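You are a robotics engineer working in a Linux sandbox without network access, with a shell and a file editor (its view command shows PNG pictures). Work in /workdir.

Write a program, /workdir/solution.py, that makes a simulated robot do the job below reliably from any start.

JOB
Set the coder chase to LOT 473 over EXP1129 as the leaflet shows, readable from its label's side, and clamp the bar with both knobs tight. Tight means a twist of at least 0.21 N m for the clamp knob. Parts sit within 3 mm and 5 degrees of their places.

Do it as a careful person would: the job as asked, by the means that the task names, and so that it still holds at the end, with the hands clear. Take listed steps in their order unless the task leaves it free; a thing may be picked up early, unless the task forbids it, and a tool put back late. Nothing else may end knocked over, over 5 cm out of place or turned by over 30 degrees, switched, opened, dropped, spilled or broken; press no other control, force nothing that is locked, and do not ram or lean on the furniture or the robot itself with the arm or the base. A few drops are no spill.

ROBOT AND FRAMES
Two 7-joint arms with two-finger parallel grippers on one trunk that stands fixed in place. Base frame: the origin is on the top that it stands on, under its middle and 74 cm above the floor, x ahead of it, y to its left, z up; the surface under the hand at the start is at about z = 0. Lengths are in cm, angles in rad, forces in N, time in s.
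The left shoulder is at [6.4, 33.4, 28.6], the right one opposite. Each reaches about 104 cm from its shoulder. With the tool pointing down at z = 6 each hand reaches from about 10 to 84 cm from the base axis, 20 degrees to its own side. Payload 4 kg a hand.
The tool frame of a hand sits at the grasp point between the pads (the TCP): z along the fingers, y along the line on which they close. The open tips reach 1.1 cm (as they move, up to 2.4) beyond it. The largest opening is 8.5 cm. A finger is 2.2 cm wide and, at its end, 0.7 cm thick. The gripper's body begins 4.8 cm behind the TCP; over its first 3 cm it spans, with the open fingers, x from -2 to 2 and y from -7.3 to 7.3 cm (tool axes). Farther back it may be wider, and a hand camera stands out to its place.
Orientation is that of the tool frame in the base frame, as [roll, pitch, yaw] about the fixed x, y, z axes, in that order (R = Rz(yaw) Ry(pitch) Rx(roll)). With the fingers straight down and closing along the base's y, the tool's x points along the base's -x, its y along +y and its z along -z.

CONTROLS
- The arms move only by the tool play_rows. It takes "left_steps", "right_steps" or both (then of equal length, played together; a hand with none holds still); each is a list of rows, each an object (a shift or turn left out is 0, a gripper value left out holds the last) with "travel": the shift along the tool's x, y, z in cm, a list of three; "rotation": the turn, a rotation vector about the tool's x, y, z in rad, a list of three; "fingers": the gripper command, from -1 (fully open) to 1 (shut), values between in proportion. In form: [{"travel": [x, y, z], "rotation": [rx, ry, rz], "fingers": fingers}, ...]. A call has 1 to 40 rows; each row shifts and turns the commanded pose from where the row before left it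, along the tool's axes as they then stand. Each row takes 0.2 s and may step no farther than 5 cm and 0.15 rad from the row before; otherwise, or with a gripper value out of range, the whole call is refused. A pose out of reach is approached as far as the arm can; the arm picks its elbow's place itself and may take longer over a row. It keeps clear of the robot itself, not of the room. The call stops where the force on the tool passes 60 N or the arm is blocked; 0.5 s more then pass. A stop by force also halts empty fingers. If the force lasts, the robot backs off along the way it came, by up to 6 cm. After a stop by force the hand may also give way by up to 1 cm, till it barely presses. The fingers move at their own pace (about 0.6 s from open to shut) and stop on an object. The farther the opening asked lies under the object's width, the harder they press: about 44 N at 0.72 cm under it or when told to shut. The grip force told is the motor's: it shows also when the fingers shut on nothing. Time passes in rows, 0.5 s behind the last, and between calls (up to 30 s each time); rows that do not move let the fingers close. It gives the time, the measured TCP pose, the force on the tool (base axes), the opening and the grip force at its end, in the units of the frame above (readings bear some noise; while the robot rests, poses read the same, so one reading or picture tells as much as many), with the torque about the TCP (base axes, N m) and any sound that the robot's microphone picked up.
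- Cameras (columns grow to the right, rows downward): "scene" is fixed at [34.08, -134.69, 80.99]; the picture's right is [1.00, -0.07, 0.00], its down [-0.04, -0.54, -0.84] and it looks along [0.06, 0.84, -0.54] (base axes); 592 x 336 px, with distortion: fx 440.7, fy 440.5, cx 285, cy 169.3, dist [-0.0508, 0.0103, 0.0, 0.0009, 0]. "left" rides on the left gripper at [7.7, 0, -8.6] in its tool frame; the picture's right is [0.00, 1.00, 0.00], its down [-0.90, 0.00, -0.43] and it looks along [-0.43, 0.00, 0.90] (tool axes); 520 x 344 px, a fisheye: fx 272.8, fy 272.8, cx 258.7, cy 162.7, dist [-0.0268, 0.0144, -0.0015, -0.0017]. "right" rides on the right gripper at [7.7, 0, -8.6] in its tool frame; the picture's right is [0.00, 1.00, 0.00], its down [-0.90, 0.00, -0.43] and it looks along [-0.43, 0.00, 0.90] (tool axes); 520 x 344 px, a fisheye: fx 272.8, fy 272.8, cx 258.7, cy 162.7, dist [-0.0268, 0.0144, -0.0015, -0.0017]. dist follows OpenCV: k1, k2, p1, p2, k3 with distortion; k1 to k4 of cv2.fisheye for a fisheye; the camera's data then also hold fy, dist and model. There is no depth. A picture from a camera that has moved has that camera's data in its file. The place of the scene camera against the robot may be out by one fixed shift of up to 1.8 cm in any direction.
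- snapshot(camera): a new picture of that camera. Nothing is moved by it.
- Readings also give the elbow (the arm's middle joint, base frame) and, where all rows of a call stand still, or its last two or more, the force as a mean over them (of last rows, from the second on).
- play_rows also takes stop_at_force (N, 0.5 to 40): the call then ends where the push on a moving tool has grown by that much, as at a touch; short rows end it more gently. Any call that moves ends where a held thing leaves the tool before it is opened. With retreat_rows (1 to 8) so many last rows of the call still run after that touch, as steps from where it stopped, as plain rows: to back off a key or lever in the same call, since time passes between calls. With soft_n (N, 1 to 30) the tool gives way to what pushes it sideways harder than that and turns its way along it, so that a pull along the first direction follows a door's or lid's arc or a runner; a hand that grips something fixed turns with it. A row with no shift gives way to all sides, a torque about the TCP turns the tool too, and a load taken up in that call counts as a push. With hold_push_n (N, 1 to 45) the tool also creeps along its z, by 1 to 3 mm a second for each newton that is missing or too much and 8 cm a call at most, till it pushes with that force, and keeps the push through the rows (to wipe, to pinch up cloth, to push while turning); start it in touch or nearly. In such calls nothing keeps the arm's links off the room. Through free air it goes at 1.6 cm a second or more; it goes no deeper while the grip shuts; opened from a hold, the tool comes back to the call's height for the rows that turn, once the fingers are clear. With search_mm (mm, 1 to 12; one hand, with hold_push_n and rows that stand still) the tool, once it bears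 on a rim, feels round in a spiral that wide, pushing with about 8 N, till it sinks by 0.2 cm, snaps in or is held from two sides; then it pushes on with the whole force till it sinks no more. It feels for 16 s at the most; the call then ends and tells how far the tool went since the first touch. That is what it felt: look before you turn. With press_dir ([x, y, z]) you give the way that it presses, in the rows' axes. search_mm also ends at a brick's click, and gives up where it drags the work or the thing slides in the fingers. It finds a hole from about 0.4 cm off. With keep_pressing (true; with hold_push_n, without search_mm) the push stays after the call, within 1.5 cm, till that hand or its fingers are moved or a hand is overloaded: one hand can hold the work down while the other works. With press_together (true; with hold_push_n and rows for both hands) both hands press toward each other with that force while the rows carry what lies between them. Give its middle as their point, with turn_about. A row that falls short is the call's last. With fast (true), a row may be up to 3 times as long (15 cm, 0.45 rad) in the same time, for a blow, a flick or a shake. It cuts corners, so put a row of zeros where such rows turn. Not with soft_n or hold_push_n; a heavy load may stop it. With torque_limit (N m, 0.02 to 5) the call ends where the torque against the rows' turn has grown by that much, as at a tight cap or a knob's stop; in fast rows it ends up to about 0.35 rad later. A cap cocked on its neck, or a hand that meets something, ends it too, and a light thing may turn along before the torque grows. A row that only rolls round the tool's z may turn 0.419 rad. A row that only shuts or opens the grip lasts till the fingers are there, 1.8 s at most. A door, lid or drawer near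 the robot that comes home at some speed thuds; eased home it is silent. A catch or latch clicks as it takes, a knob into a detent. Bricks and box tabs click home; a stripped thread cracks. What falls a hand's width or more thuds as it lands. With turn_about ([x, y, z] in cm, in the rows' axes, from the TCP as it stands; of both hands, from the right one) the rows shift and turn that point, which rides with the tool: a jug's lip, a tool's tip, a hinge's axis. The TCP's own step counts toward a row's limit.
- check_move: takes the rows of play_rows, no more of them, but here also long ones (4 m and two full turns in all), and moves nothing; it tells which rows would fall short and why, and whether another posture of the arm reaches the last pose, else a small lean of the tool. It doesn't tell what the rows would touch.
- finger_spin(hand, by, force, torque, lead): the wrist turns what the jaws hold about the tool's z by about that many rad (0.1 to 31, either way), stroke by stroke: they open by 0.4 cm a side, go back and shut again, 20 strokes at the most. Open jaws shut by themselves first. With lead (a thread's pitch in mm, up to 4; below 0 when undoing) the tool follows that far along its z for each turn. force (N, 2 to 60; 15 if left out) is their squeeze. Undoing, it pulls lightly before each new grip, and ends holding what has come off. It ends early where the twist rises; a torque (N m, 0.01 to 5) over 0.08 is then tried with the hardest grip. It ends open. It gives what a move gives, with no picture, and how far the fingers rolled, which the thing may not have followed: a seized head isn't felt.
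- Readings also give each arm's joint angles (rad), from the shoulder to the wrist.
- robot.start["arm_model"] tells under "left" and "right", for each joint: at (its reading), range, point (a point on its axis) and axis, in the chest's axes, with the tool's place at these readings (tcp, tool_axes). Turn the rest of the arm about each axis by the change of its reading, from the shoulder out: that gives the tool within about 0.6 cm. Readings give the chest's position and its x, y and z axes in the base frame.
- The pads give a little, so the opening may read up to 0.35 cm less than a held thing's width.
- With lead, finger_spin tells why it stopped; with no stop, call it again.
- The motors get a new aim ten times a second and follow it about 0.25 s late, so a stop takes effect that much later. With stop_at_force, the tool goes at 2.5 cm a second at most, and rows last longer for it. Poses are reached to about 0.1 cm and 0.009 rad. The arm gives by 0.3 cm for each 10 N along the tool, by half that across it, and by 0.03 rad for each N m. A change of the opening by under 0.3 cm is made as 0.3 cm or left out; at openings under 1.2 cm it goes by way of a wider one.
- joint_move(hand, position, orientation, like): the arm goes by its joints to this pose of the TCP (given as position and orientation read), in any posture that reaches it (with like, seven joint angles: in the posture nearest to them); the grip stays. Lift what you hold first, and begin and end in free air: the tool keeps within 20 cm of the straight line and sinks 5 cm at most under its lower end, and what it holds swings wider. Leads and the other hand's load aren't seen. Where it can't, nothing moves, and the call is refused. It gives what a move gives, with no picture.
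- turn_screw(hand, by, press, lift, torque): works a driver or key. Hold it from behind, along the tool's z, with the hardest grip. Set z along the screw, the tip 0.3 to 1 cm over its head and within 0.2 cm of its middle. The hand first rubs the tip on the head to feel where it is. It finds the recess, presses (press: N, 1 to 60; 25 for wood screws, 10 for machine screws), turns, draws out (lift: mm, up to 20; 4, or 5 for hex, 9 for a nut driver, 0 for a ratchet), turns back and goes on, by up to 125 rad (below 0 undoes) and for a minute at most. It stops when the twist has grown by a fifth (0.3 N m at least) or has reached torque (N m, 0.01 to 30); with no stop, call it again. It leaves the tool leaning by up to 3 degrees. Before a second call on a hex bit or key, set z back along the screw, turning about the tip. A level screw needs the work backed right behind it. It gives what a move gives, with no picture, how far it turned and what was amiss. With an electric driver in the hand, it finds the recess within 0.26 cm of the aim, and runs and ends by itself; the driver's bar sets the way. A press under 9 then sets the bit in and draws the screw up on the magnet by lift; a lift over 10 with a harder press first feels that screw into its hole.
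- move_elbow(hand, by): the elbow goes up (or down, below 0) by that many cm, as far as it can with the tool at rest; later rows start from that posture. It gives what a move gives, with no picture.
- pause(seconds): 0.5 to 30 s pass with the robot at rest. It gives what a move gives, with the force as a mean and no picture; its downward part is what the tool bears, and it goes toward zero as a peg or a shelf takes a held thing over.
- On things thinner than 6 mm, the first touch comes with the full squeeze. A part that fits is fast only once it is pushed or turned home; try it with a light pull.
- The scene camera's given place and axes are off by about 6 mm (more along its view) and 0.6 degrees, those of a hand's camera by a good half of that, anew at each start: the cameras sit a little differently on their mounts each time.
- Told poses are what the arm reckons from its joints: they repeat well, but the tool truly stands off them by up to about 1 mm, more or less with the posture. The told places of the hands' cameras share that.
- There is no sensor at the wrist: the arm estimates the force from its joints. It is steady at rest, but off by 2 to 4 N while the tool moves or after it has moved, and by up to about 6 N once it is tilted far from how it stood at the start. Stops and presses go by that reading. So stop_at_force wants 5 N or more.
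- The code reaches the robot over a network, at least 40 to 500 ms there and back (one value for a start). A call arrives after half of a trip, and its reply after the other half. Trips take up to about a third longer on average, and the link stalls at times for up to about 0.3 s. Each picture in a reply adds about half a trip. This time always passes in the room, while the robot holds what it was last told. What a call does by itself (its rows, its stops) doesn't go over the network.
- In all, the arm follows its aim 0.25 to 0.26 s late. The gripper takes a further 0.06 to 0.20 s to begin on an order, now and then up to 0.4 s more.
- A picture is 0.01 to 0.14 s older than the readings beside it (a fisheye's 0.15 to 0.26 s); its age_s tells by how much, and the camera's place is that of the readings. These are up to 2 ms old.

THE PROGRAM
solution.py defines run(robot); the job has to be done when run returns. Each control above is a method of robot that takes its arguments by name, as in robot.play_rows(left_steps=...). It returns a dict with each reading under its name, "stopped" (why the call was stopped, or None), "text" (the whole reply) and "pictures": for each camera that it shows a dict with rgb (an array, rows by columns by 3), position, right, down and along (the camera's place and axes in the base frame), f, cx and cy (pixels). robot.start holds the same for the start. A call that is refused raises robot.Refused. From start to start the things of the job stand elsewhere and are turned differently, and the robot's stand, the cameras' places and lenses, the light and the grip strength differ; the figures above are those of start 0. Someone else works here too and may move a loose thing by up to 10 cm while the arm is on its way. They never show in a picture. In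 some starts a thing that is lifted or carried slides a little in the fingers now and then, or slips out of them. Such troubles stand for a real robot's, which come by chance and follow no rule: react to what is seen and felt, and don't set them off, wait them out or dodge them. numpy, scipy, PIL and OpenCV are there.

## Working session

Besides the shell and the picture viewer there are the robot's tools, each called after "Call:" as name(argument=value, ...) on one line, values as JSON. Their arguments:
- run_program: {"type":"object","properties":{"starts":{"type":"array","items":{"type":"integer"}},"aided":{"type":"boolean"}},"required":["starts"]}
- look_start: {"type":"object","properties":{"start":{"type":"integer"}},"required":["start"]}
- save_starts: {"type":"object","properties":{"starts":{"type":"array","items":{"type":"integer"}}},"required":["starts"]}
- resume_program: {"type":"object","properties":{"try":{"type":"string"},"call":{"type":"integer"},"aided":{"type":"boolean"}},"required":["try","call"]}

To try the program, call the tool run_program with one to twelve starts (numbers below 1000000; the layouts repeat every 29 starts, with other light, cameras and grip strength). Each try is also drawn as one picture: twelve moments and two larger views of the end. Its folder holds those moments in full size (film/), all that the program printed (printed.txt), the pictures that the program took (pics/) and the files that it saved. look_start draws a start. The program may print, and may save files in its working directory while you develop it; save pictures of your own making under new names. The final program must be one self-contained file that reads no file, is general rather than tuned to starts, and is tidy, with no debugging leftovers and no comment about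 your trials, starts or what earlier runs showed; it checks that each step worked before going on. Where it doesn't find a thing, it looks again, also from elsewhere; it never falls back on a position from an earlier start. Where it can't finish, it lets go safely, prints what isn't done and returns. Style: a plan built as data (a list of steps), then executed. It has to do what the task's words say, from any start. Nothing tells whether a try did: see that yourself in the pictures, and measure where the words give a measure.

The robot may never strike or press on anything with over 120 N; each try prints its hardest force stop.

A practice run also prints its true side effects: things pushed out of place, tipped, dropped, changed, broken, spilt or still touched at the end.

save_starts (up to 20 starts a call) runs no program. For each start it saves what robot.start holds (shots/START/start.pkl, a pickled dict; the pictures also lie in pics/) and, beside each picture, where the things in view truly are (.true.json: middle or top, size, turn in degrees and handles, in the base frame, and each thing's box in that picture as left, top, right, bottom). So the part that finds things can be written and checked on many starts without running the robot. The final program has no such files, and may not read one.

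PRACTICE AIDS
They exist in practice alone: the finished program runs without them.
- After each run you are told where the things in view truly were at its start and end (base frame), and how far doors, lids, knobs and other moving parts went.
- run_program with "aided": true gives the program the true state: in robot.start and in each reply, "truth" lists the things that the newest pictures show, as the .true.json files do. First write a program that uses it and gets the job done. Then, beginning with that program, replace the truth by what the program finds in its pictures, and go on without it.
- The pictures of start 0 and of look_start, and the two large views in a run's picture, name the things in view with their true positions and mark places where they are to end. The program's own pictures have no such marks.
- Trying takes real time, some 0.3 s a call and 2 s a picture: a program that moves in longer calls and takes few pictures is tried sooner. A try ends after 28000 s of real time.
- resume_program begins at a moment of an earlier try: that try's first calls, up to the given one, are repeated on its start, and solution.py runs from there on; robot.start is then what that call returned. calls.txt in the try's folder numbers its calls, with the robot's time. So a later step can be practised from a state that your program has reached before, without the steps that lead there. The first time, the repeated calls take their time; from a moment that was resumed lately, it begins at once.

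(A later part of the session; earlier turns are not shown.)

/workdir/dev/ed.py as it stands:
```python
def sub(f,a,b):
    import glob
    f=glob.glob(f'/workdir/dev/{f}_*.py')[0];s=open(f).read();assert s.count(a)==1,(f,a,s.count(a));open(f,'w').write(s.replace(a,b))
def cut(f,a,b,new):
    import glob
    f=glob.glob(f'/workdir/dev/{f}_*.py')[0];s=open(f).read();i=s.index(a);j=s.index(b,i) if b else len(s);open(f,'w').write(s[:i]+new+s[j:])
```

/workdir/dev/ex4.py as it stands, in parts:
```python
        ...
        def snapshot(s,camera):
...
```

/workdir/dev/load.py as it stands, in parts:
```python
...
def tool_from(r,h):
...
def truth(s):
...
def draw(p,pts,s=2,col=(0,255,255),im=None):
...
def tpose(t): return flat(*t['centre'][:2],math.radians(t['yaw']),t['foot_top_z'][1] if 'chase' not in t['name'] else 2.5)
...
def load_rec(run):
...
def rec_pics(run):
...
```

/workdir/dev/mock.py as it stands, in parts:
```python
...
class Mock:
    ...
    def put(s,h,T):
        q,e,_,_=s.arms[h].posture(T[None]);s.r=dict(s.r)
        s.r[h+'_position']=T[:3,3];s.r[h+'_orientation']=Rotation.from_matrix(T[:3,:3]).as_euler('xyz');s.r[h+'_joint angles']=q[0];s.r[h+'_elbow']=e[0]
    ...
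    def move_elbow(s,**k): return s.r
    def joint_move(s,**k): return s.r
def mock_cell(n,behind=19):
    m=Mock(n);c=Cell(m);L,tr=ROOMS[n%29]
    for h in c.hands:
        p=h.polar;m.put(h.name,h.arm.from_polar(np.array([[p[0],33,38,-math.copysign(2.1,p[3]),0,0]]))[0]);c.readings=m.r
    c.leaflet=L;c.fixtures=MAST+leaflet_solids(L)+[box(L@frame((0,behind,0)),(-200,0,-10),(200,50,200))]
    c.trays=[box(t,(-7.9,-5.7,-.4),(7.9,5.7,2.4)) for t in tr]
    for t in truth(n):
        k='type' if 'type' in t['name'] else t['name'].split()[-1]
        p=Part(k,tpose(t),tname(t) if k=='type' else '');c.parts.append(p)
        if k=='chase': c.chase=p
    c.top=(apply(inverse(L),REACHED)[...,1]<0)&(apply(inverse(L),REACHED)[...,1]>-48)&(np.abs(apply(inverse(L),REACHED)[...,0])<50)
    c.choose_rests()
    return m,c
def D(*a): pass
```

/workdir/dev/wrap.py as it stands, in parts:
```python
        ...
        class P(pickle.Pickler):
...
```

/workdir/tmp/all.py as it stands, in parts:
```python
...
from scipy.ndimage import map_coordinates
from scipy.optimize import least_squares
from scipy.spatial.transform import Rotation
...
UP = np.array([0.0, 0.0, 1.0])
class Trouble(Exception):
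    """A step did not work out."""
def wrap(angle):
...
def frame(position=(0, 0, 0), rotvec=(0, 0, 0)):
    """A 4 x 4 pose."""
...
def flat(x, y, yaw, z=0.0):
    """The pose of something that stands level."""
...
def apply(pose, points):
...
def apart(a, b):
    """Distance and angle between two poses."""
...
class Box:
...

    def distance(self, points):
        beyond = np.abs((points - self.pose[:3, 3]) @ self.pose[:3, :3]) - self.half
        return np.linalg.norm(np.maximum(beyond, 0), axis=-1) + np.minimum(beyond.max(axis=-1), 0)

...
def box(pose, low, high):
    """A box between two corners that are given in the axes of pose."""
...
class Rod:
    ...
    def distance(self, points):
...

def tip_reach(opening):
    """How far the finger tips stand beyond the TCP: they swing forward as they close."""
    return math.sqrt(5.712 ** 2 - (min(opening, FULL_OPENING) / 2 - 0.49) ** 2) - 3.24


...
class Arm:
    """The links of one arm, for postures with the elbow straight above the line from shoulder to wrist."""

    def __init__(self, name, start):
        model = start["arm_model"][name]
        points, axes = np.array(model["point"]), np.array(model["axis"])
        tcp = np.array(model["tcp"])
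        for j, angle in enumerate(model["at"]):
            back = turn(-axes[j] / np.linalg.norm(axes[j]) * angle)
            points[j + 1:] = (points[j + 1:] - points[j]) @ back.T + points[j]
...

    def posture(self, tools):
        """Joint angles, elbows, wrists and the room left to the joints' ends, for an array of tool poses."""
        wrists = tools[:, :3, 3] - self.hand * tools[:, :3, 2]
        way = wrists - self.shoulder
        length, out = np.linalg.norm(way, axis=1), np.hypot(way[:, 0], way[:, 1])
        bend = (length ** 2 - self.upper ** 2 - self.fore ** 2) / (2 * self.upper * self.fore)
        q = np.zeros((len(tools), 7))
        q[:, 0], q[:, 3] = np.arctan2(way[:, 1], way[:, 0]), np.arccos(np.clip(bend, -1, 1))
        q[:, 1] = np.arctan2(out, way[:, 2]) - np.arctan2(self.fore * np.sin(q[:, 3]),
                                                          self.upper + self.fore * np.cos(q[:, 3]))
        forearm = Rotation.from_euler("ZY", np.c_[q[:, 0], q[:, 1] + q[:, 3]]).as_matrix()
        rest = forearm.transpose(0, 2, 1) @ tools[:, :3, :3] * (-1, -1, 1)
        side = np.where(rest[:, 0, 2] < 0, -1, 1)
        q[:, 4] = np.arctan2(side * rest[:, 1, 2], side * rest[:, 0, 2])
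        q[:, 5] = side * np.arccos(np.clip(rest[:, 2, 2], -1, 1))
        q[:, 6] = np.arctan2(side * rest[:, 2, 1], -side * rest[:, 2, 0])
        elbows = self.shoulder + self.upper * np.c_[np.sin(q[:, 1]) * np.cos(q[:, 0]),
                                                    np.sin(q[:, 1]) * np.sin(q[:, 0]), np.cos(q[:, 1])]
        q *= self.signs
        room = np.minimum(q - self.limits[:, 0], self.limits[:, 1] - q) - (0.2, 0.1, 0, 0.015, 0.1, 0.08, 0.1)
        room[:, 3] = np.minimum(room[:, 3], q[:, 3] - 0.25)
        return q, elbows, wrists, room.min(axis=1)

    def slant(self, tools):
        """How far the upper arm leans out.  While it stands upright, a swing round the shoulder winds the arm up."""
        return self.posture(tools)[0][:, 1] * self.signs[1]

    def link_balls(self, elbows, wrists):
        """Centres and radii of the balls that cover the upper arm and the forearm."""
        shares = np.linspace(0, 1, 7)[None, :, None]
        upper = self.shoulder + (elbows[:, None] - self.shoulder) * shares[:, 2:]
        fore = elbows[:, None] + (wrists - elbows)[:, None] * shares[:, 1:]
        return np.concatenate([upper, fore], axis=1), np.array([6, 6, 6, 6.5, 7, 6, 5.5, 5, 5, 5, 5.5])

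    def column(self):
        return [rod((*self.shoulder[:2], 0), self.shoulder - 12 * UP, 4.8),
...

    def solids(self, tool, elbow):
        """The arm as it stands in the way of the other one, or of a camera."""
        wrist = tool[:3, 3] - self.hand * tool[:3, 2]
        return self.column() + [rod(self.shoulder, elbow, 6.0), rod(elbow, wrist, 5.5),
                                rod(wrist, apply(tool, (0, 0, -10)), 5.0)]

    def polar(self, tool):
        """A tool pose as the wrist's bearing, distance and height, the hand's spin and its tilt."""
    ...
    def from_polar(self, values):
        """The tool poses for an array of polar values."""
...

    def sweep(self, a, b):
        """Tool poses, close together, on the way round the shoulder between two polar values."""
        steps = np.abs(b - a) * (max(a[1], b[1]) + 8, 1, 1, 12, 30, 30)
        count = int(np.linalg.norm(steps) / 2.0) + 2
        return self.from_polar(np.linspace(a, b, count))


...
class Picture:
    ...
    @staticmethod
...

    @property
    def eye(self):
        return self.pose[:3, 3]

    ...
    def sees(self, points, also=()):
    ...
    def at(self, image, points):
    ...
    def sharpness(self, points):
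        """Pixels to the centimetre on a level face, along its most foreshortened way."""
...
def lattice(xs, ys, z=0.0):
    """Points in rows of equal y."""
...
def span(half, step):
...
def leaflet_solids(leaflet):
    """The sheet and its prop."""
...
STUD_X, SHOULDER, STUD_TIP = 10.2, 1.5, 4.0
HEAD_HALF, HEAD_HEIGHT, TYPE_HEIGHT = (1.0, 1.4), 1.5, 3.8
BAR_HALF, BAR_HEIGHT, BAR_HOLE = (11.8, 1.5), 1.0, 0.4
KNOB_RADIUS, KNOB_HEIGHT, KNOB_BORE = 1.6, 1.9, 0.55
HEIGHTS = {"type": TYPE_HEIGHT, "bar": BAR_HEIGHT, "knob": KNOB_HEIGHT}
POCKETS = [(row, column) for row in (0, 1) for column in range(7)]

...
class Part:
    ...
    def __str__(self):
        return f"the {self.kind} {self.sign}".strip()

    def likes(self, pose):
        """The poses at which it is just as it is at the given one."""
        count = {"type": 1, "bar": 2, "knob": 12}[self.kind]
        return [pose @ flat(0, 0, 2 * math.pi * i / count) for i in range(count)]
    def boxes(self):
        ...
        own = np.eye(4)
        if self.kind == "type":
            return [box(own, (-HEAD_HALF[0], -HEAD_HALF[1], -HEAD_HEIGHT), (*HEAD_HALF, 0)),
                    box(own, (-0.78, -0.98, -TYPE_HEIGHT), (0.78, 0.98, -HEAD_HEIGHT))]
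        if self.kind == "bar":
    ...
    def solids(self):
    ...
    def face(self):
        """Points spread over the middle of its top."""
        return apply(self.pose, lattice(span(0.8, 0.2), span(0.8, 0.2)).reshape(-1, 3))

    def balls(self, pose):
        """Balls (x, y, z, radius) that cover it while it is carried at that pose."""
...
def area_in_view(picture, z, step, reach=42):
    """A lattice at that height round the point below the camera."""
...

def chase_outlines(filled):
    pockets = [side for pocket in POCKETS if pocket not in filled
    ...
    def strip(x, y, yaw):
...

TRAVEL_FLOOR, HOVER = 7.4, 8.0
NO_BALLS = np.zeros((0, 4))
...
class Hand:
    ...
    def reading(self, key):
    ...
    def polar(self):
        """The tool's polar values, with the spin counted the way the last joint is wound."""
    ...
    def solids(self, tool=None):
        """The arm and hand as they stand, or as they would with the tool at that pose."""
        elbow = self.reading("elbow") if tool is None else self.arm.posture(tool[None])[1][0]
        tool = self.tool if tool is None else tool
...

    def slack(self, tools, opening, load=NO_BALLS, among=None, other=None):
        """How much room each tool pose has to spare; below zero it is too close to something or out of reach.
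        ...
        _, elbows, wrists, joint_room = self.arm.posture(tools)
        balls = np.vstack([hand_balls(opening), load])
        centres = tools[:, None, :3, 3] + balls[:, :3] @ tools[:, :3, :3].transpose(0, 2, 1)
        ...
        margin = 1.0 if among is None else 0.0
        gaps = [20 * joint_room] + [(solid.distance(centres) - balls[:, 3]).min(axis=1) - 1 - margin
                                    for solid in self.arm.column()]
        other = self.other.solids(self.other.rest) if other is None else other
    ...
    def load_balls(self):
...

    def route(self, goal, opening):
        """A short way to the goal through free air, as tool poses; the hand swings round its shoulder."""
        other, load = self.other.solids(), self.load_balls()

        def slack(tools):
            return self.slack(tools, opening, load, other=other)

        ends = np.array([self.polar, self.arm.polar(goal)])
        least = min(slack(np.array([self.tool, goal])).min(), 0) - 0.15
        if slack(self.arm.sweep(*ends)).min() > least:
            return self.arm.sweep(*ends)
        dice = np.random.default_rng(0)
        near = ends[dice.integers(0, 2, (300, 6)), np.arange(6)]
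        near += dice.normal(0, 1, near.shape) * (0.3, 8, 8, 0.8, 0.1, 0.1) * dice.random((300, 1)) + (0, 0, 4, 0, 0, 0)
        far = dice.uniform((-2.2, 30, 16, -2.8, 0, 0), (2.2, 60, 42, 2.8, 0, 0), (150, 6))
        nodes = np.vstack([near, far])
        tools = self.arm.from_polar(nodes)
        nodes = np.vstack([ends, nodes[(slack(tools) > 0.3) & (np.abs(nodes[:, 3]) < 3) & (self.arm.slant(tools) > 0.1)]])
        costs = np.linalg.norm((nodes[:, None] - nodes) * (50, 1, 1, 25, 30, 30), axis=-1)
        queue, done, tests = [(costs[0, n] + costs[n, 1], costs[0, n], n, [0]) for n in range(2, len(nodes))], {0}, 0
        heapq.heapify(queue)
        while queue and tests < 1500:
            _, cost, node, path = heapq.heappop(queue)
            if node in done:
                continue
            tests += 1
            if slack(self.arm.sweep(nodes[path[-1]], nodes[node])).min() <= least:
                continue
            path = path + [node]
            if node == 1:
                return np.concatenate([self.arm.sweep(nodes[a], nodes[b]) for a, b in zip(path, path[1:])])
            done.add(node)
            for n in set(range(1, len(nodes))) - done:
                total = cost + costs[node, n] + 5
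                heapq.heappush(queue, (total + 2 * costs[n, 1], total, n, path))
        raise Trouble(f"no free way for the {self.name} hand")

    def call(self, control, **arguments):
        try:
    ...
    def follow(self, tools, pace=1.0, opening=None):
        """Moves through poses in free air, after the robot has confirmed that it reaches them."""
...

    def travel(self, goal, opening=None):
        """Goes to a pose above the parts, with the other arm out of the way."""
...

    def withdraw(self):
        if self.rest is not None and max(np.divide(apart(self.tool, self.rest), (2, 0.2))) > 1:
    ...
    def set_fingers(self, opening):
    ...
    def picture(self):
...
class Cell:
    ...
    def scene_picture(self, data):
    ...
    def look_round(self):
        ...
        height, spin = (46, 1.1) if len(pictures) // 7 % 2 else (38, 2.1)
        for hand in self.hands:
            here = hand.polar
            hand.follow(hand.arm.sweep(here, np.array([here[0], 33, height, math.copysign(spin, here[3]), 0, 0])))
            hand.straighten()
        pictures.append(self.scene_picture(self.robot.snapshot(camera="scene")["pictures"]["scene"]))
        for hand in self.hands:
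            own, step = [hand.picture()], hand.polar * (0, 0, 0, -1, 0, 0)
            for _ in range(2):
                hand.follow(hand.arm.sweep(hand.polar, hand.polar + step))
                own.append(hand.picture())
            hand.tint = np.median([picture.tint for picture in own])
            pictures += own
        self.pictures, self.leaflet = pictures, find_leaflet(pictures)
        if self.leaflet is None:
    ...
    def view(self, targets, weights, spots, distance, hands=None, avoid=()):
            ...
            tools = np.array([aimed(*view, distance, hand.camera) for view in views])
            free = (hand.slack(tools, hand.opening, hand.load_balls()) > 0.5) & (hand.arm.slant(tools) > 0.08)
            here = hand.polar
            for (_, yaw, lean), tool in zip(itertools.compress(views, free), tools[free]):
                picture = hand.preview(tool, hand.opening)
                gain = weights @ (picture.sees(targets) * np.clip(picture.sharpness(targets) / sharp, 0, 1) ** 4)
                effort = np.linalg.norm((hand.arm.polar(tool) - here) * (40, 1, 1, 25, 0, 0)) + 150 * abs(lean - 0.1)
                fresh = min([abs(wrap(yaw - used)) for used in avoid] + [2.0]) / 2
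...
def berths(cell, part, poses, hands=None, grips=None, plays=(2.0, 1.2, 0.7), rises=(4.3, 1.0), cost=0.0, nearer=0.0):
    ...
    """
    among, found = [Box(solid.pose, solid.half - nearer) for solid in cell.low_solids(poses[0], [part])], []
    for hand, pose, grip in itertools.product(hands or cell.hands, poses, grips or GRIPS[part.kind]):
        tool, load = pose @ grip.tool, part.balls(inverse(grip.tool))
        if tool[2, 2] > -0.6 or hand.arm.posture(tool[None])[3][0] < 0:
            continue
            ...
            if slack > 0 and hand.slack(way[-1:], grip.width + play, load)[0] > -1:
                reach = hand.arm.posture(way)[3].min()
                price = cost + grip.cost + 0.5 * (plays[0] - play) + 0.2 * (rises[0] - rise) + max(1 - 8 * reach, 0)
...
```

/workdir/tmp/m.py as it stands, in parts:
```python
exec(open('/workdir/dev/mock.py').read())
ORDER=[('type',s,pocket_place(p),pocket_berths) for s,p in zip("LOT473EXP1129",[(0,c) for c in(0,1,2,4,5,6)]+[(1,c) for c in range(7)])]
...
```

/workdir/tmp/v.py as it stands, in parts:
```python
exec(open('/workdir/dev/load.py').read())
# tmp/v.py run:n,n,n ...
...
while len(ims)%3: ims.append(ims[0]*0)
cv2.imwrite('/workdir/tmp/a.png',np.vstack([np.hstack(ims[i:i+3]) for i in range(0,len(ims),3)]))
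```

```bash
cd /workdir; grep -n "posture(\|\.polar\|slant\|sweep(\|straighten" dev/p[6-9]*.py dev/mock.py | cut -c1-60 | wc -l; cat > tmp/e.py <<'E'
exec(open('/workdir/dev/ed.py').read())
cut('p2','    def posture(self','    def link_balls','''    def posture(self, tools):
        """The joint angles, with the elbow straight above the line from shoulder to wrist, for an array of poses."""
        way = tools[:, :3, 3] - self.hand * tools[:, :3, 2] - self.shoulder
        length, out = np.linalg.norm(way, axis=1), np.hypot(way[:, 0], way[:, 1])
        bend = (length ** 2 - self.upper ** 2 - self.fore ** 2) / (2 * self.upper * self.fore)
        q = np.zeros((len(tools), 7))
        q[:, 0], q[:, 3] = np.arctan2(way[:, 1], way[:, 0]), np.arccos(np.clip(bend, -1, 1))
        q[:, 1] = np.arctan2(out, way[:, 2]) - np.arctan2(self.fore * np.sin(q[:, 3]),
                                                          self.upper + self.fore * np.cos(q[:, 3]))
        forearm = Rotation.from_euler("ZY", np.c_[q[:, 0], q[:, 1] + q[:, 3]]).as_matrix()
        rest = forearm.transpose(0, 2, 1) @ tools[:, :3, :3] * (-1, -1, 1)
        side = np.where(rest[:, 0, 2] < 0, -1, 1)
        q[:, 4] = np.arctan2(side * rest[:, 1, 2], side * rest[:, 0, 2])
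        q[:, 5] = side * np.arccos(np.clip(rest[:, 2, 2], -1, 1))
        q[:, 6] = np.arctan2(side * rest[:, 2, 1], -side * rest[:, 2, 0])
        return q * self.signs

    def links(self, postures):
        """The tool poses, elbows and wrists for an array of joint angles."""
        q = postures * self.signs
        upper = Rotation.from_euler("ZYZ", q[:, :3]).as_matrix()
        fore = upper @ Rotation.from_rotvec(q[:, 3:4] * (0, 1, 0)).as_matrix()
        elbows = self.shoulder + self.upper * upper[:, :, 2]
        wrists = elbows + self.fore * fore[:, :, 2]
        tools = np.tile(np.eye(4), (len(q), 1, 1))
        tools[:, :3, :3] = fore @ Rotation.from_euler("ZYZ", q[:, 4:]).as_matrix() * (-1, -1, 1)
        tools[:, :3, 3] = wrists + self.hand * tools[:, :3, 2]
        return tools, elbows, wrists

    def room(self, postures):
        """How far each posture keeps from the ends of the joints and from a stretched arm."""
        room = np.minimum(postures - self.limits[:, 0], self.limits[:, 1] - postures) - JOINT_MARGINS
        return np.minimum(room.min(axis=1), postures[:, 3] - 0.25)

''')
sub('p2','"""The links of one arm, for postures with the elbow straight above the line from shoulder to wrist."""','"""The links and joints of one arm."""')
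sub('p2','''

def tip_reach''','''JOINT_MARGINS = (0.1, 0.1, 0, 0.015, 0.1, 0.08, 0.1)
LEVERS = np.array([70, 70, 40, 55, 20, 35, 14])


def tip_reach''')
cut('p2','    def sweep(',None,'''
def sweep(a, b):
    """Postures, close together, on the joints' straight way from a to b."""
    return np.linspace(a, b, int(np.linalg.norm((b - a) * LEVERS) / 2) + 2)


''')
cut('p6','    @property\n    def polar','    def solids','')
sub('p6','self.arm.posture(tool[None])[1][0]','self.arm.links(self.arm.posture(tool[None]))[1][0]')
cut('p6','    def slack(','        balls = np.vstack([hand_balls','''    def slack(self, poses, opening, load=NO_BALLS, among=None, other=None):
        """How much room each tool pose, or posture, has to spare; below zero it is too close or out of reach.

        A travelling hand stays above all that is low.  One that works among low solids keeps clear of each.
        Unless its solids are given, the other arm is taken to rest.
        """
        postures = self.arm.posture(poses) if poses.ndim == 3 else poses
        tools, elbows, wrists = self.arm.links(postures)
''')
sub('p6','''gaps = [20 * joint_room] + [(solid.distance(centres) - balls[:, 3]).min(axis=1) - 1 - margin
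                                    for solid in self.arm.column()]''','''gaps = [20 * self.arm.room(postures)]
        gaps += [(solid.distance(centres) - balls[:, 3]).min(axis=1) - 1 - margin for solid in self.arm.column()]''')
cut('p6','    def route(','    def call(','''    def route(self, goal, opening):
        """A short way to the goal through free air, as the postures between which the joints go straight."""
        other, load = self.other.solids(), self.load_balls()

        def slack(postures):
            return self.slack(postures, opening, load, other=other)

        ends = np.array([self.reading("joint angles"), self.arm.posture(goal[None])[0]])
        least = min(slack(ends).min(), 0) - 0.15
        if slack(sweep(*ends)).min() > least:
            return ends
        dice = np.random.default_rng(0)
        near = np.array([self.arm.polar(self.tool), self.arm.polar(goal)])[dice.integers(0, 2, (300, 6)), np.arange(6)]
        near += dice.normal(0, 1, near.shape) * (0.3, 8, 8, 0.8, 0.1, 0.1) * dice.random((300, 1)) + (0, 0, 4, 0, 0, 0)
        far = dice.uniform((-2.6, 24, 16, -2.8, 0, 0), (2.6, 60, 46, 2.8, 0, 0), (150, 6))
        nodes = self.arm.posture(self.arm.from_polar(np.vstack([near, far])))
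        nodes = np.vstack([ends, nodes[slack(nodes) > 0.3]])
        costs = np.linalg.norm((nodes[:, None] - nodes) * (LEVERS + 20), axis=-1)
        queue, done, tests = [(costs[0, n] + costs[n, 1], costs[0, n], n, [0]) for n in range(2, len(nodes))], {0}, 0
        heapq.heapify(queue)
        while queue and tests < 1500:
            _, cost, node, path = heapq.heappop(queue)
            if node in done:
                continue
            tests += 1
            if slack(sweep(nodes[path[-1]], nodes[node])).min() <= least:
                continue
            if node == 1:
                return nodes[path + [node]]
            done.add(node)
            for n in set(range(1, len(nodes))) - done:
                total = cost + costs[node, n] + 5
                heapq.heappush(queue, (total + 2 * costs[n, 1], total, n, path + [node]))
        raise Trouble(f"no free way for the {self.name} hand")

''')
cut('p6','    def travel(','    def withdraw','''    def hop(self, tool, posture):
        """Goes by its joints to a pose near by, and takes up that posture there."""
        orientation = Rotation.from_matrix(tool[:3, :3]).as_euler("xyz")
        stopped = self.call("joint_move", hand=self.name, position=tool[:3, 3].tolist(),
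                            orientation=orientation.tolist(), like=posture.tolist())["stopped"]
        if np.abs(posture - self.reading("joint angles")).max() > 0.2: D('posture', self.name, posture, self.reading("joint angles"))  #D
        if stopped:
            raise Trouble(f"the {self.name} hand was stopped: {stopped}")

    def travel(self, goal, opening=None):
        """Goes to a pose above the parts, with the other arm out of the way."""
        if self.rest is not goal:
            self.other.withdraw()
            self.cell.busy = self
        if opening is not None and abs(opening - self.opening) > 0.2:
            self.set_fingers(opening)
        try:
            route = self.route(goal, self.opening)
            for a, b in zip(route, route[1:]):
                postures = np.linspace(a, b, math.ceil(np.abs(b - a)[:6].max() / LONGEST_HOP + 1e-9) + 1)[1:]
                for tool, posture in zip(self.arm.links(postures)[0], postures):
                    self.hop(tool, posture)
        except Trouble:
            self.failures.append(goal)
            raise

''')
sub('p6','TRAVEL_FLOOR, HOVER = 7.4, 8.0','TRAVEL_FLOOR, HOVER, LONGEST_HOP = 7.4, 8.0, 0.8')
cut('p7','        for hand in self.hands:\n            here = hand.polar','            hand.tint = ','''        for hand in self.hands:
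            bearing, _, _, now = hand.arm.polar(hand.tool)[:4]
            tools = hand.arm.from_polar(np.array([(bearing, 33, height, angle, 0, 0)
                                                  for angle in (now, math.copysign(spin, now))]))
            hand.follow(tools[:1])
            hand.hop(tools[1], hand.arm.posture(tools)[1])
        pictures.append(self.scene_picture(self.robot.snapshot(camera="scene")["pictures"]["scene"]))
        for hand in self.hands:
            own, step = [hand.picture()], frame(rotvec=hand.arm.polar(hand.tool)[3] * UP)
            for _ in range(2):
                hand.follow([hand.tool @ step])
                own.append(hand.picture())
''')
cut('p7','            free = (hand.slack','                picture = hand.preview','''            postures = hand.arm.posture(tools)
            moves = np.linalg.norm((postures - hand.reading("joint angles")) * (50, 50, 30, 40, 20, 20, 25), axis=1)
            free = hand.slack(postures, hand.opening, hand.load_balls()) > 0.5
            for (_, yaw, lean), tool, move in itertools.compress(zip(views, tools, moves), free):
''')
sub('p7','effort = np.linalg.norm((hand.arm.polar(tool) - here) * (40, 1, 1, 25, 0, 0)) + 150 * abs(lean - 0.1)','effort = move + 150 * abs(lean - 0.1)')
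sub('p8','hand.arm.posture(tool[None])[3][0] < 0','hand.arm.room(hand.arm.posture(tool[None]))[0] < 0')
sub('p8','hand.arm.posture(way)[3].min()','hand.arm.room(hand.arm.posture(way)).min()')
E
python3 tmp/e.py; python3 - <<'E'
s=open('/workdir/dev/mock.py').read()
s=s.replace("q,e,_,_=s.arms[h].posture(T[None]);","q=s.arms[h].posture(T[None]);e=s.arms[h].links(q)[1];")
s=s.replace("    def joint_move(s,**k): return s.r","""    def joint_move(s,hand,position,orientation,like):
        s.rows+=(np.abs(np.array(like)-s.r[hand+'_joint angles']).max()*3+.7)*5;s.put(hand,tool_from({'_position':position,'_orientation':orientation},''));s.r[hand+'_joint angles']=np.array(like);return s.r""")
s=s.replace("p=h.polar;","p=h.arm.polar(h.tool);")
open('/workdir/dev/mock.py','w').write(s)
E
cat > tmp/a.py <<'E'
exec(open('/workdir/dev/mock.py').read())
st,rec=load_rec('020_start45')
for h in('left','right'):
    A=Arm(h,st);R=[x[2] for x in rec if x[0]=='play_rows'][::12]
    T,e,_=A.links(np.array([r[h+'_joint angles'] for r in R]))
    print(np.max([apart(t,tool_from(r,h)) for t,r in zip(T,R)],axis=0),np.abs(e-[r[h+'_elbow'] for r in R]).max())
E
python3 tmp/a.py; (python3 tmp/m.py all 13 16 > tmp/o1 2>&1 &  python3 tmp/m.py all 18 24 > tmp/o2 2>&1; wait); cat tmp/o1 tmp/o2 | sed -E 's/[A-Z0-9]:[lr]L[09] //g'
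```

```text
25
[0.71 0.  ] 0.6454979611569556
[1.47 0.  ] 0.9582593317336219
13 L:rs18 3:lL28>lL0 E:ls18^ X:lL28>lL0 P:rL18 1:rL18 2:ls37>lL0 bar:lL0(19) knob:lL37>(58)lL0(58) turn:lL0(37,0.0) knob:lL37>(53)rL0(53) turn:rL0(31,0.0) 53s rows 304s
16 L:rL9>rL0 1:lL0>rL18 2:lL0>rL0 9:rs37>rL0 bar:rL0(20) knob:lL0(55) turn:lL0(36,0.0) knob:lL14(52) turn:rL0(33,0.3) 24s rows 286s
18 O:lL0>rL0 1:lL18 9:rL0>lL9 bar:rL0(9) knob:rL14(39) turn:rL0(21,0.0) knob:lL0(41) turn:lL0(23,0.0) 25s rows 360s
24 L:rs9^ O:rs9^ T:rs9^ 4:rs9 3:rs37>rL0 bar:lL0(6) knob:lL0(66) turn:lL0(23,0.0) knob:rL0(59) turn:rL0(37,0.0) 19s rows 300s
```

```bash
cd /workdir; cat > tmp/a.py <<'E'
exec(open('/workdir/dev/load.py').read())
rows=[]
for r,n,c in(('020_start59',177,(38.1,21.0)),('020_start59',181,(38.1,21.0)),('020_start59',184,(38.1,21.0)),('020_start45',124,(43.6,53.5))):
    p=rec_pics(r)[n];pts=lattice(span(7,.05)+c[0],span(7,.05)+c[1],0)
    g=lambda v:cv2.cvtColor(np.clip(v,0,255).astype(np.uint8),cv2.COLOR_GRAY2BGR)
    b,l=p.at(p.blue,pts),p.at(p.light,pts);print(p.tint,p.eye,b[140,140],l[140,140],b[20,140],l[20,140])
    rows.append(np.vstack([np.clip(p.at(p.rgb,pts)[...,::-1]*1.4,0,255).astype(np.uint8),g(128+b*400),g(160+l*130)]))
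cv2.imwrite('/workdir/tmp/a.png',np.hstack(rows))
E
python3 tmp/a.py
```

```text
0.24946141 [39.75 23.91 21.61] -0.21868601 -1.0935978 -0.008385367 0.02016269
0.25128388 [40.26 22.87 32.68] -0.19861571 -1.2530278 0.0040175775 -0.02306676
0.2520764 [28.75 27.22 32.5 ] -0.015890837 -0.17492417 -0.27867022 0.20278375
0.2567997 [34.78 44.65 21.62] -1.1405851 -1.3470501 -0.7975364 -0.043165416
```

View /workdir/tmp/a.png

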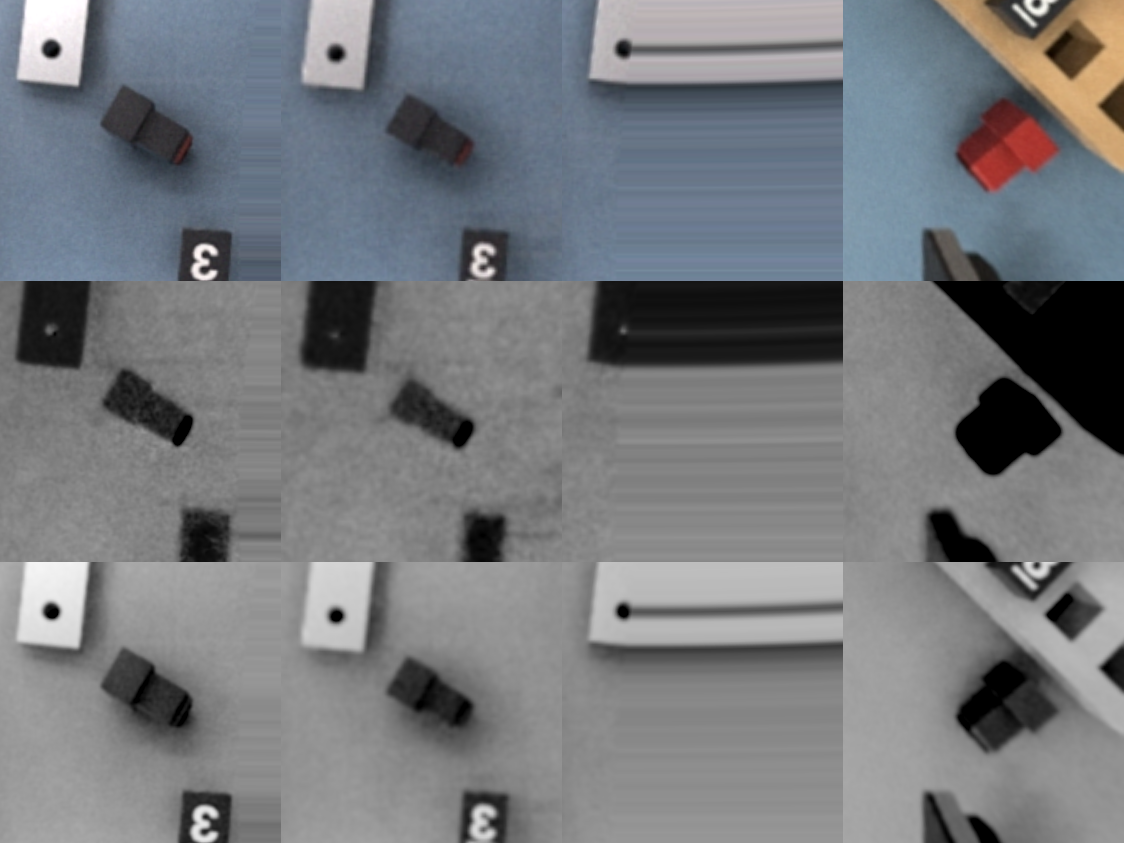

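```bash
cd /workdir; cat > tmp/e.py <<'E'
exec(open('/workdir/dev/ed.py').read())
sub('p5','''HEIGHTS = {"type": TYPE_HEIGHT, "bar": BAR_HEIGHT, "knob": KNOB_HEIGHT}
''','''
# How the parts rest on a spot of the bench.  A block that is not upright counts as a part of the kind "fallen".
UPRIGHT = {"type": frame((0, 0, TYPE_HEIGHT)), "bar": frame((0, 0, BAR_HEIGHT)), "knob": frame((0, 0, KNOB_HEIGHT))}
LYING = [frame((0, -TYPE_HEIGHT / 2, HEAD_HALF[1]), (math.pi / 2, 0, 0)),
         frame((TYPE_HEIGHT / 2, 0, HEAD_HALF[0]), (0, math.pi / 2, 0))]
ON_ITS_HEAD = frame(rotvec=(math.pi, 0, 0))
''')
sub('p5','HEAD_HALF, HEAD_HEIGHT, TYPE_HEIGHT = (1.0, 1.4), 1.5, 3.8','HEAD_HALF, SHANK_HALF, HEAD_HEIGHT, TYPE_HEIGHT = (1.0, 1.4), (0.78, 0.98), 1.5, 3.8')
sub('p5','count = {"type": 1, "bar": 2, "knob": 12}','count = {"type": 1, "fallen": 2, "bar": 2, "knob": 12}')
sub('p5','''        if self.kind == "type":
            return [box(own, (-HEAD_HALF[0], -HEAD_HALF[1], -HEAD_HEIGHT), (*HEAD_HALF, 0)),
                    box(own, (-0.78, -0.98, -TYPE_HEIGHT), (0.78, 0.98, -HEAD_HEIGHT))]''','''        if self.kind in ("type", "fallen"):
            return [box(own, (-HEAD_HALF[0], -HEAD_HALF[1], -HEAD_HEIGHT), (*HEAD_HALF, 0)),
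                    box(own, (-SHANK_HALF[0], -SHANK_HALF[1], -TYPE_HEIGHT), (*SHANK_HALF, -HEAD_HEIGHT))]''')
sub('p5','''        """Points spread over the middle of its top."""
        return apply(self.pose, lattice(span(0.8, 0.2), span(0.8, 0.2)).reshape(-1, 3))''','''        """Points spread over the middle of its top, or of its head where that has fallen."""
        depth = HEAD_HEIGHT / 2 if self.kind == "fallen" else 0
        return apply(self.pose, lattice(span(0.8, 0.2), span(0.8, 0.2), -depth).reshape(-1, 3))''')
sub('p5','''        if self.kind == "type":
            balls =''','''        if self.kind in ("type", "fallen"):
            balls =''')
sub('p5','''        return f"the {self.kind} {self.sign}".strip()''','''        return "the fallen block" if self.kind == "fallen" else f"the {self.kind} {self.sign}".strip()''')
sub('p5','def chase_outlines','''def silhouette(pose, eye, points):
    """What a block at that pose hides from the eye of a lattice of points on the bench."""
    image, step = np.zeros(points.shape[:2], np.float32), points[0, 1, 0] - points[0, 0, 0]
    for solid in Part("type", pose).solids():
        corners = apply(solid.pose, solid.half * list(itertools.product((-1, 1), repeat=3)))
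        ground = eye + (corners - eye) * (eye[2] / (eye[2] - corners[:, 2:]))
        hull = cv2.convexHull(np.int32(16 * (ground - points[0, 0])[:, :2] / step))
        cv2.fillConvexPoly(image, hull, 1, shift=4)
    return image


def fit_silhouette(picture, spot, also):
    """The block, upright or fallen, whose outline best matches the blot that the picture shows over that spot."""
    points = lattice(span(5, 0.06), span(5, 0.06)) + spot
    blue, seen = picture.at(picture.blue, points), picture.sees(points, also)
    blot = np.clip(blue / np.median(blue[75:92, 75:92]), 0, 1) * seen
    labels = cv2.connectedComponents(cv2.morphologyEx(np.uint8(blot > 0.5), cv2.MORPH_OPEN, np.ones((7, 7))))[1]
    blot *= cv2.dilate(np.uint8(labels == max(labels[83, 83], 1)), np.ones((9, 9)))
    blot = np.clip(2 * blot - 0.5, 0, 1)

    def mismatch(values, rest):
        cover = silhouette(flat(*values) @ rest, picture.eye, points)
        hidden = 0.15 * (cover * ~seen).sum()
        return (np.abs(cover * seen - blot).sum() + hidden) / (np.maximum(cover * seen, blot).sum() + hidden + 1)

    fits = []
    for rest in (UPRIGHT["type"], *LYING, ON_ITS_HEAD):
        below = spot + (picture.eye - spot) * 1.8 / picture.eye[2]
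        starts = sorted(((*below[:2], yaw) for yaw in span(3, 0.25)), key=lambda values: mismatch(values, rest))
        starts = [starts[0], next(start for start in starts if abs(wrap(start[2] - starts[0][2])) > 2)]
        for start in starts:
            simplex = start + np.vstack([np.zeros(3), np.diag((0.4, 0.4, 0.2))])
            fit = minimize(mismatch, start, (rest,), "Nelder-Mead", options={"initial_simplex": simplex, "maxfev": 70})
            fits.append((1 - fit.fun, rest is UPRIGHT["type"], flat(*fit.x) @ rest))
    D('  silhouette', spot[:2], np.array([fit[0] for fit in fits]))  #D
    match, upright, pose = max(fits, key=lambda fit: fit[0])
    return Part("type" if upright else "fallen", pose, "", match, picture.sharpness(spot))


def find_fallen(picture, known):
    """The fallen blocks that a picture shows on the bench: red or black blots of that shape, beside the known solids."""
    points, also = area_in_view(picture, 0, 0.2, min(42, 1.2 * picture.eye[2])), [s.grown(0.25) for s in known]
    dark = (picture.at(picture.blue, points) < -0.1) & (picture.at(picture.light, points) < -0.45)
    dark[dark] = picture.sees(points[dark], also) & (picture.sharpness(points[dark]) > 5)
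    count, labels = cv2.connectedComponents(cv2.morphologyEx(np.uint8(dark), cv2.MORPH_OPEN, np.ones((4, 4))))
    blots = [points[labels == label] for label in range(1, count)]
    found = [fit_silhouette(picture, blot.mean(axis=0), also) for blot in blots if 4 < len(blot) * 0.2 ** 2 < 24]
    return [part for part in found if part.kind == "fallen" and part.match > 0.78]


def chase_outlines''')
sub('p0','from scipy.optimize import least_squares','from scipy.optimize import least_squares, minimize')
sub('p1','''    def distance(self, points):
        beyond''','''    def grown(self, margin):
        return Box(self.pose, self.half + margin)

    def distance(self, points):
        beyond''')
sub('p8','[Box(solid.pose, solid.half - nearer) for solid','[solid.grown(-nearer) for solid')
E
python3 tmp/e.py; cat > tmp/fal.py <<'E'
exec(open('/workdir/dev/load.py').read())
ROOMS=pickle.load(open('/workdir/tmp/rooms.pkl','rb'))
ims=[]
for a in sys.argv[1:]:
    r,ns=a.split(':');P=rec_pics(r);n0=int(r.split('start')[1])%29
    for n in map(int,ns.split(',')):
        while n not in P: n+=1
        p=P[n];p.blockers+=leaflet_solids(ROOMS[n0][0])
        known=[box(t,(-7.9,-5.7,-.4),(7.9,5.7,2.7)) for t in ROOMS[n0][1]]+[s for t in truth(n0) if 'type' not in t['name'] for s in Part(t['name'].split()[-1],tpose(t)).solids()]
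        t0=time.time();F=find_fallen(p,known);print(r,n,[(round(f.match,2),(f.pose@frame((0,0,-1.9)))[:3,3]) for f in F],round(time.time()-t0,1))
        im=draw(p,[[0,0,-999]],1.5)
        for f in F:
            for s in f.solids(): draw(p,apply(s.pose,s.half*list(itertools.product((-1,1),repeat=3))),1.5,im=im)
        ims.append(im[:400,90:690])
while len(ims)%2: ims.append(ims[0]*0)
cv2.imwrite('/workdir/tmp/a.png',np.vstack([np.hstack(ims[i:i+2]) for i in range(0,len(ims),2)]))
E
python3 tmp/fal.py 020_start59:177,181 020_start45:124,125
```

```text
  silhouette [38.626, 20.5] [0.673, 0.682, 0.875, 0.773, 0.709, 0.701, 0.678, 0.676]
020_start59 177 [(np.float64(0.87), array([38.77, 20.74,  1.4 ]))] 0.2
  silhouette [38.791, 20.843] [0.665, 0.667, 0.877, 0.793, 0.705, 0.692, 0.657, 0.658]
020_start59 181 [(np.float64(0.88), array([38.82, 20.86,  1.4 ]))] 0.2
  silhouette [44.872, 53.874] [0.698, 0.718, 0.865, 0.741, 0.851, 0.745, 0.661, 0.664]
020_start45 124 [(np.float64(0.86), array([43.78, 53.3 ,  1.4 ]))] 0.2
  silhouette [44.558, 53.674] [0.688, 0.694, 0.832, 0.741, 0.773, 0.717, 0.667, 0.668]
020_start45 129 [(np.float64(0.83), array([43.84, 53.25,  1.4 ]))] 0.2
```

View /workdir/tmp/a.png

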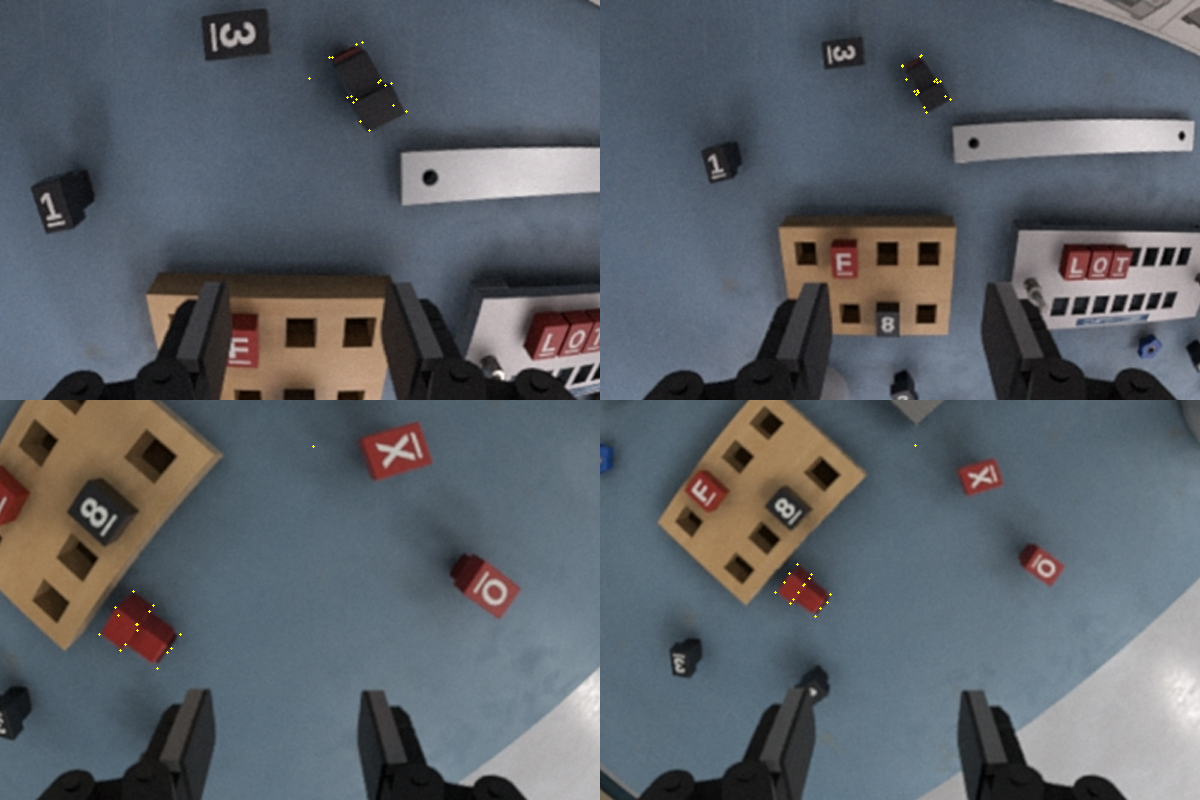

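```bash
cd /workdir; cat > tmp/a.py <<'E'
exec(open('/workdir/dev/load.py').read())
def D(*a): pass
ROOMS=pickle.load(open('/workdir/tmp/rooms.pkl','rb'))
cases=[]
for r,n,sp in(('020_start59',169,(38.4,20.3)),('020_start59',177,(38.63,20.5)),('020_start59',181,(38.8,20.84)),('020_start45',124,(44.87,53.87)),('020_start45',129,(44.56,53.67))):
    n0=int(r.split('start')[1])%29
    known=[box(t,(-7.9,-5.7,-.4),(7.9,5.7,2.7)) for t in ROOMS[n0][1]]+[s.grown(.25) for t in truth(n0) if 'type' not in t['name'] for s in Part(t['name'].split()[-1],tpose(t)).solids()]
    cases.append((rec_pics(r)[n],np.array([*sp,0]),known))
own=np.eye(4)
for sh,ft,fl,hd in((.0,0,0,0),(.05,0,0,0),(.05,.15,.25,0),(.05,.15,.25,.03),(.08,.15,.25,.03),(.08,.25,.3,.05),(.12,.25,.3,.05),(.12,.25,.3,.08)):
    old=Part.boxes
    Part.boxes=lambda s:[box(own,(-1+hd,-1.4+hd,-1.5),(1-hd,1.4-hd,0)),box(own,(-.78+sh,-.98+sh,-3.8+fl),(.78-sh,.98-sh,-1.5)),box(own,(-.78+sh+ft,-.98+sh+ft,-3.8),(.78-sh-ft,.98-sh-ft,-1.5))]
    print(sh,ft,fl,hd,[round(float(fit_silhouette(*c).match),3) for c in cases]);Part.boxes=old
E
python3 tmp/a.py
```

```text
0.0 0 0 0 [0.867, 0.874, 0.875, 0.865, 0.834]
0.05 0 0 0 [0.884, 0.884, 0.878, 0.872, 0.844]
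0.05 0.15 0.25 0 [0.88, 0.885, 0.878, 0.882, 0.853]
0.05 0.15 0.25 0.03 [0.891, 0.897, 0.889, 0.894, 0.862]
0.08 0.15 0.25 0.03 [0.895, 0.897, 0.883, 0.891, 0.861]
0.08 0.25 0.3 0.05 [0.891, 0.899, 0.88, 0.9, 0.87]
0.12 0.25 0.3 0.05 [0.89, 0.889, 0.866, 0.891, 0.866]
0.12 0.25 0.3 0.08 [0.893, 0.893, 0.866, 0.895, 0.868]
```

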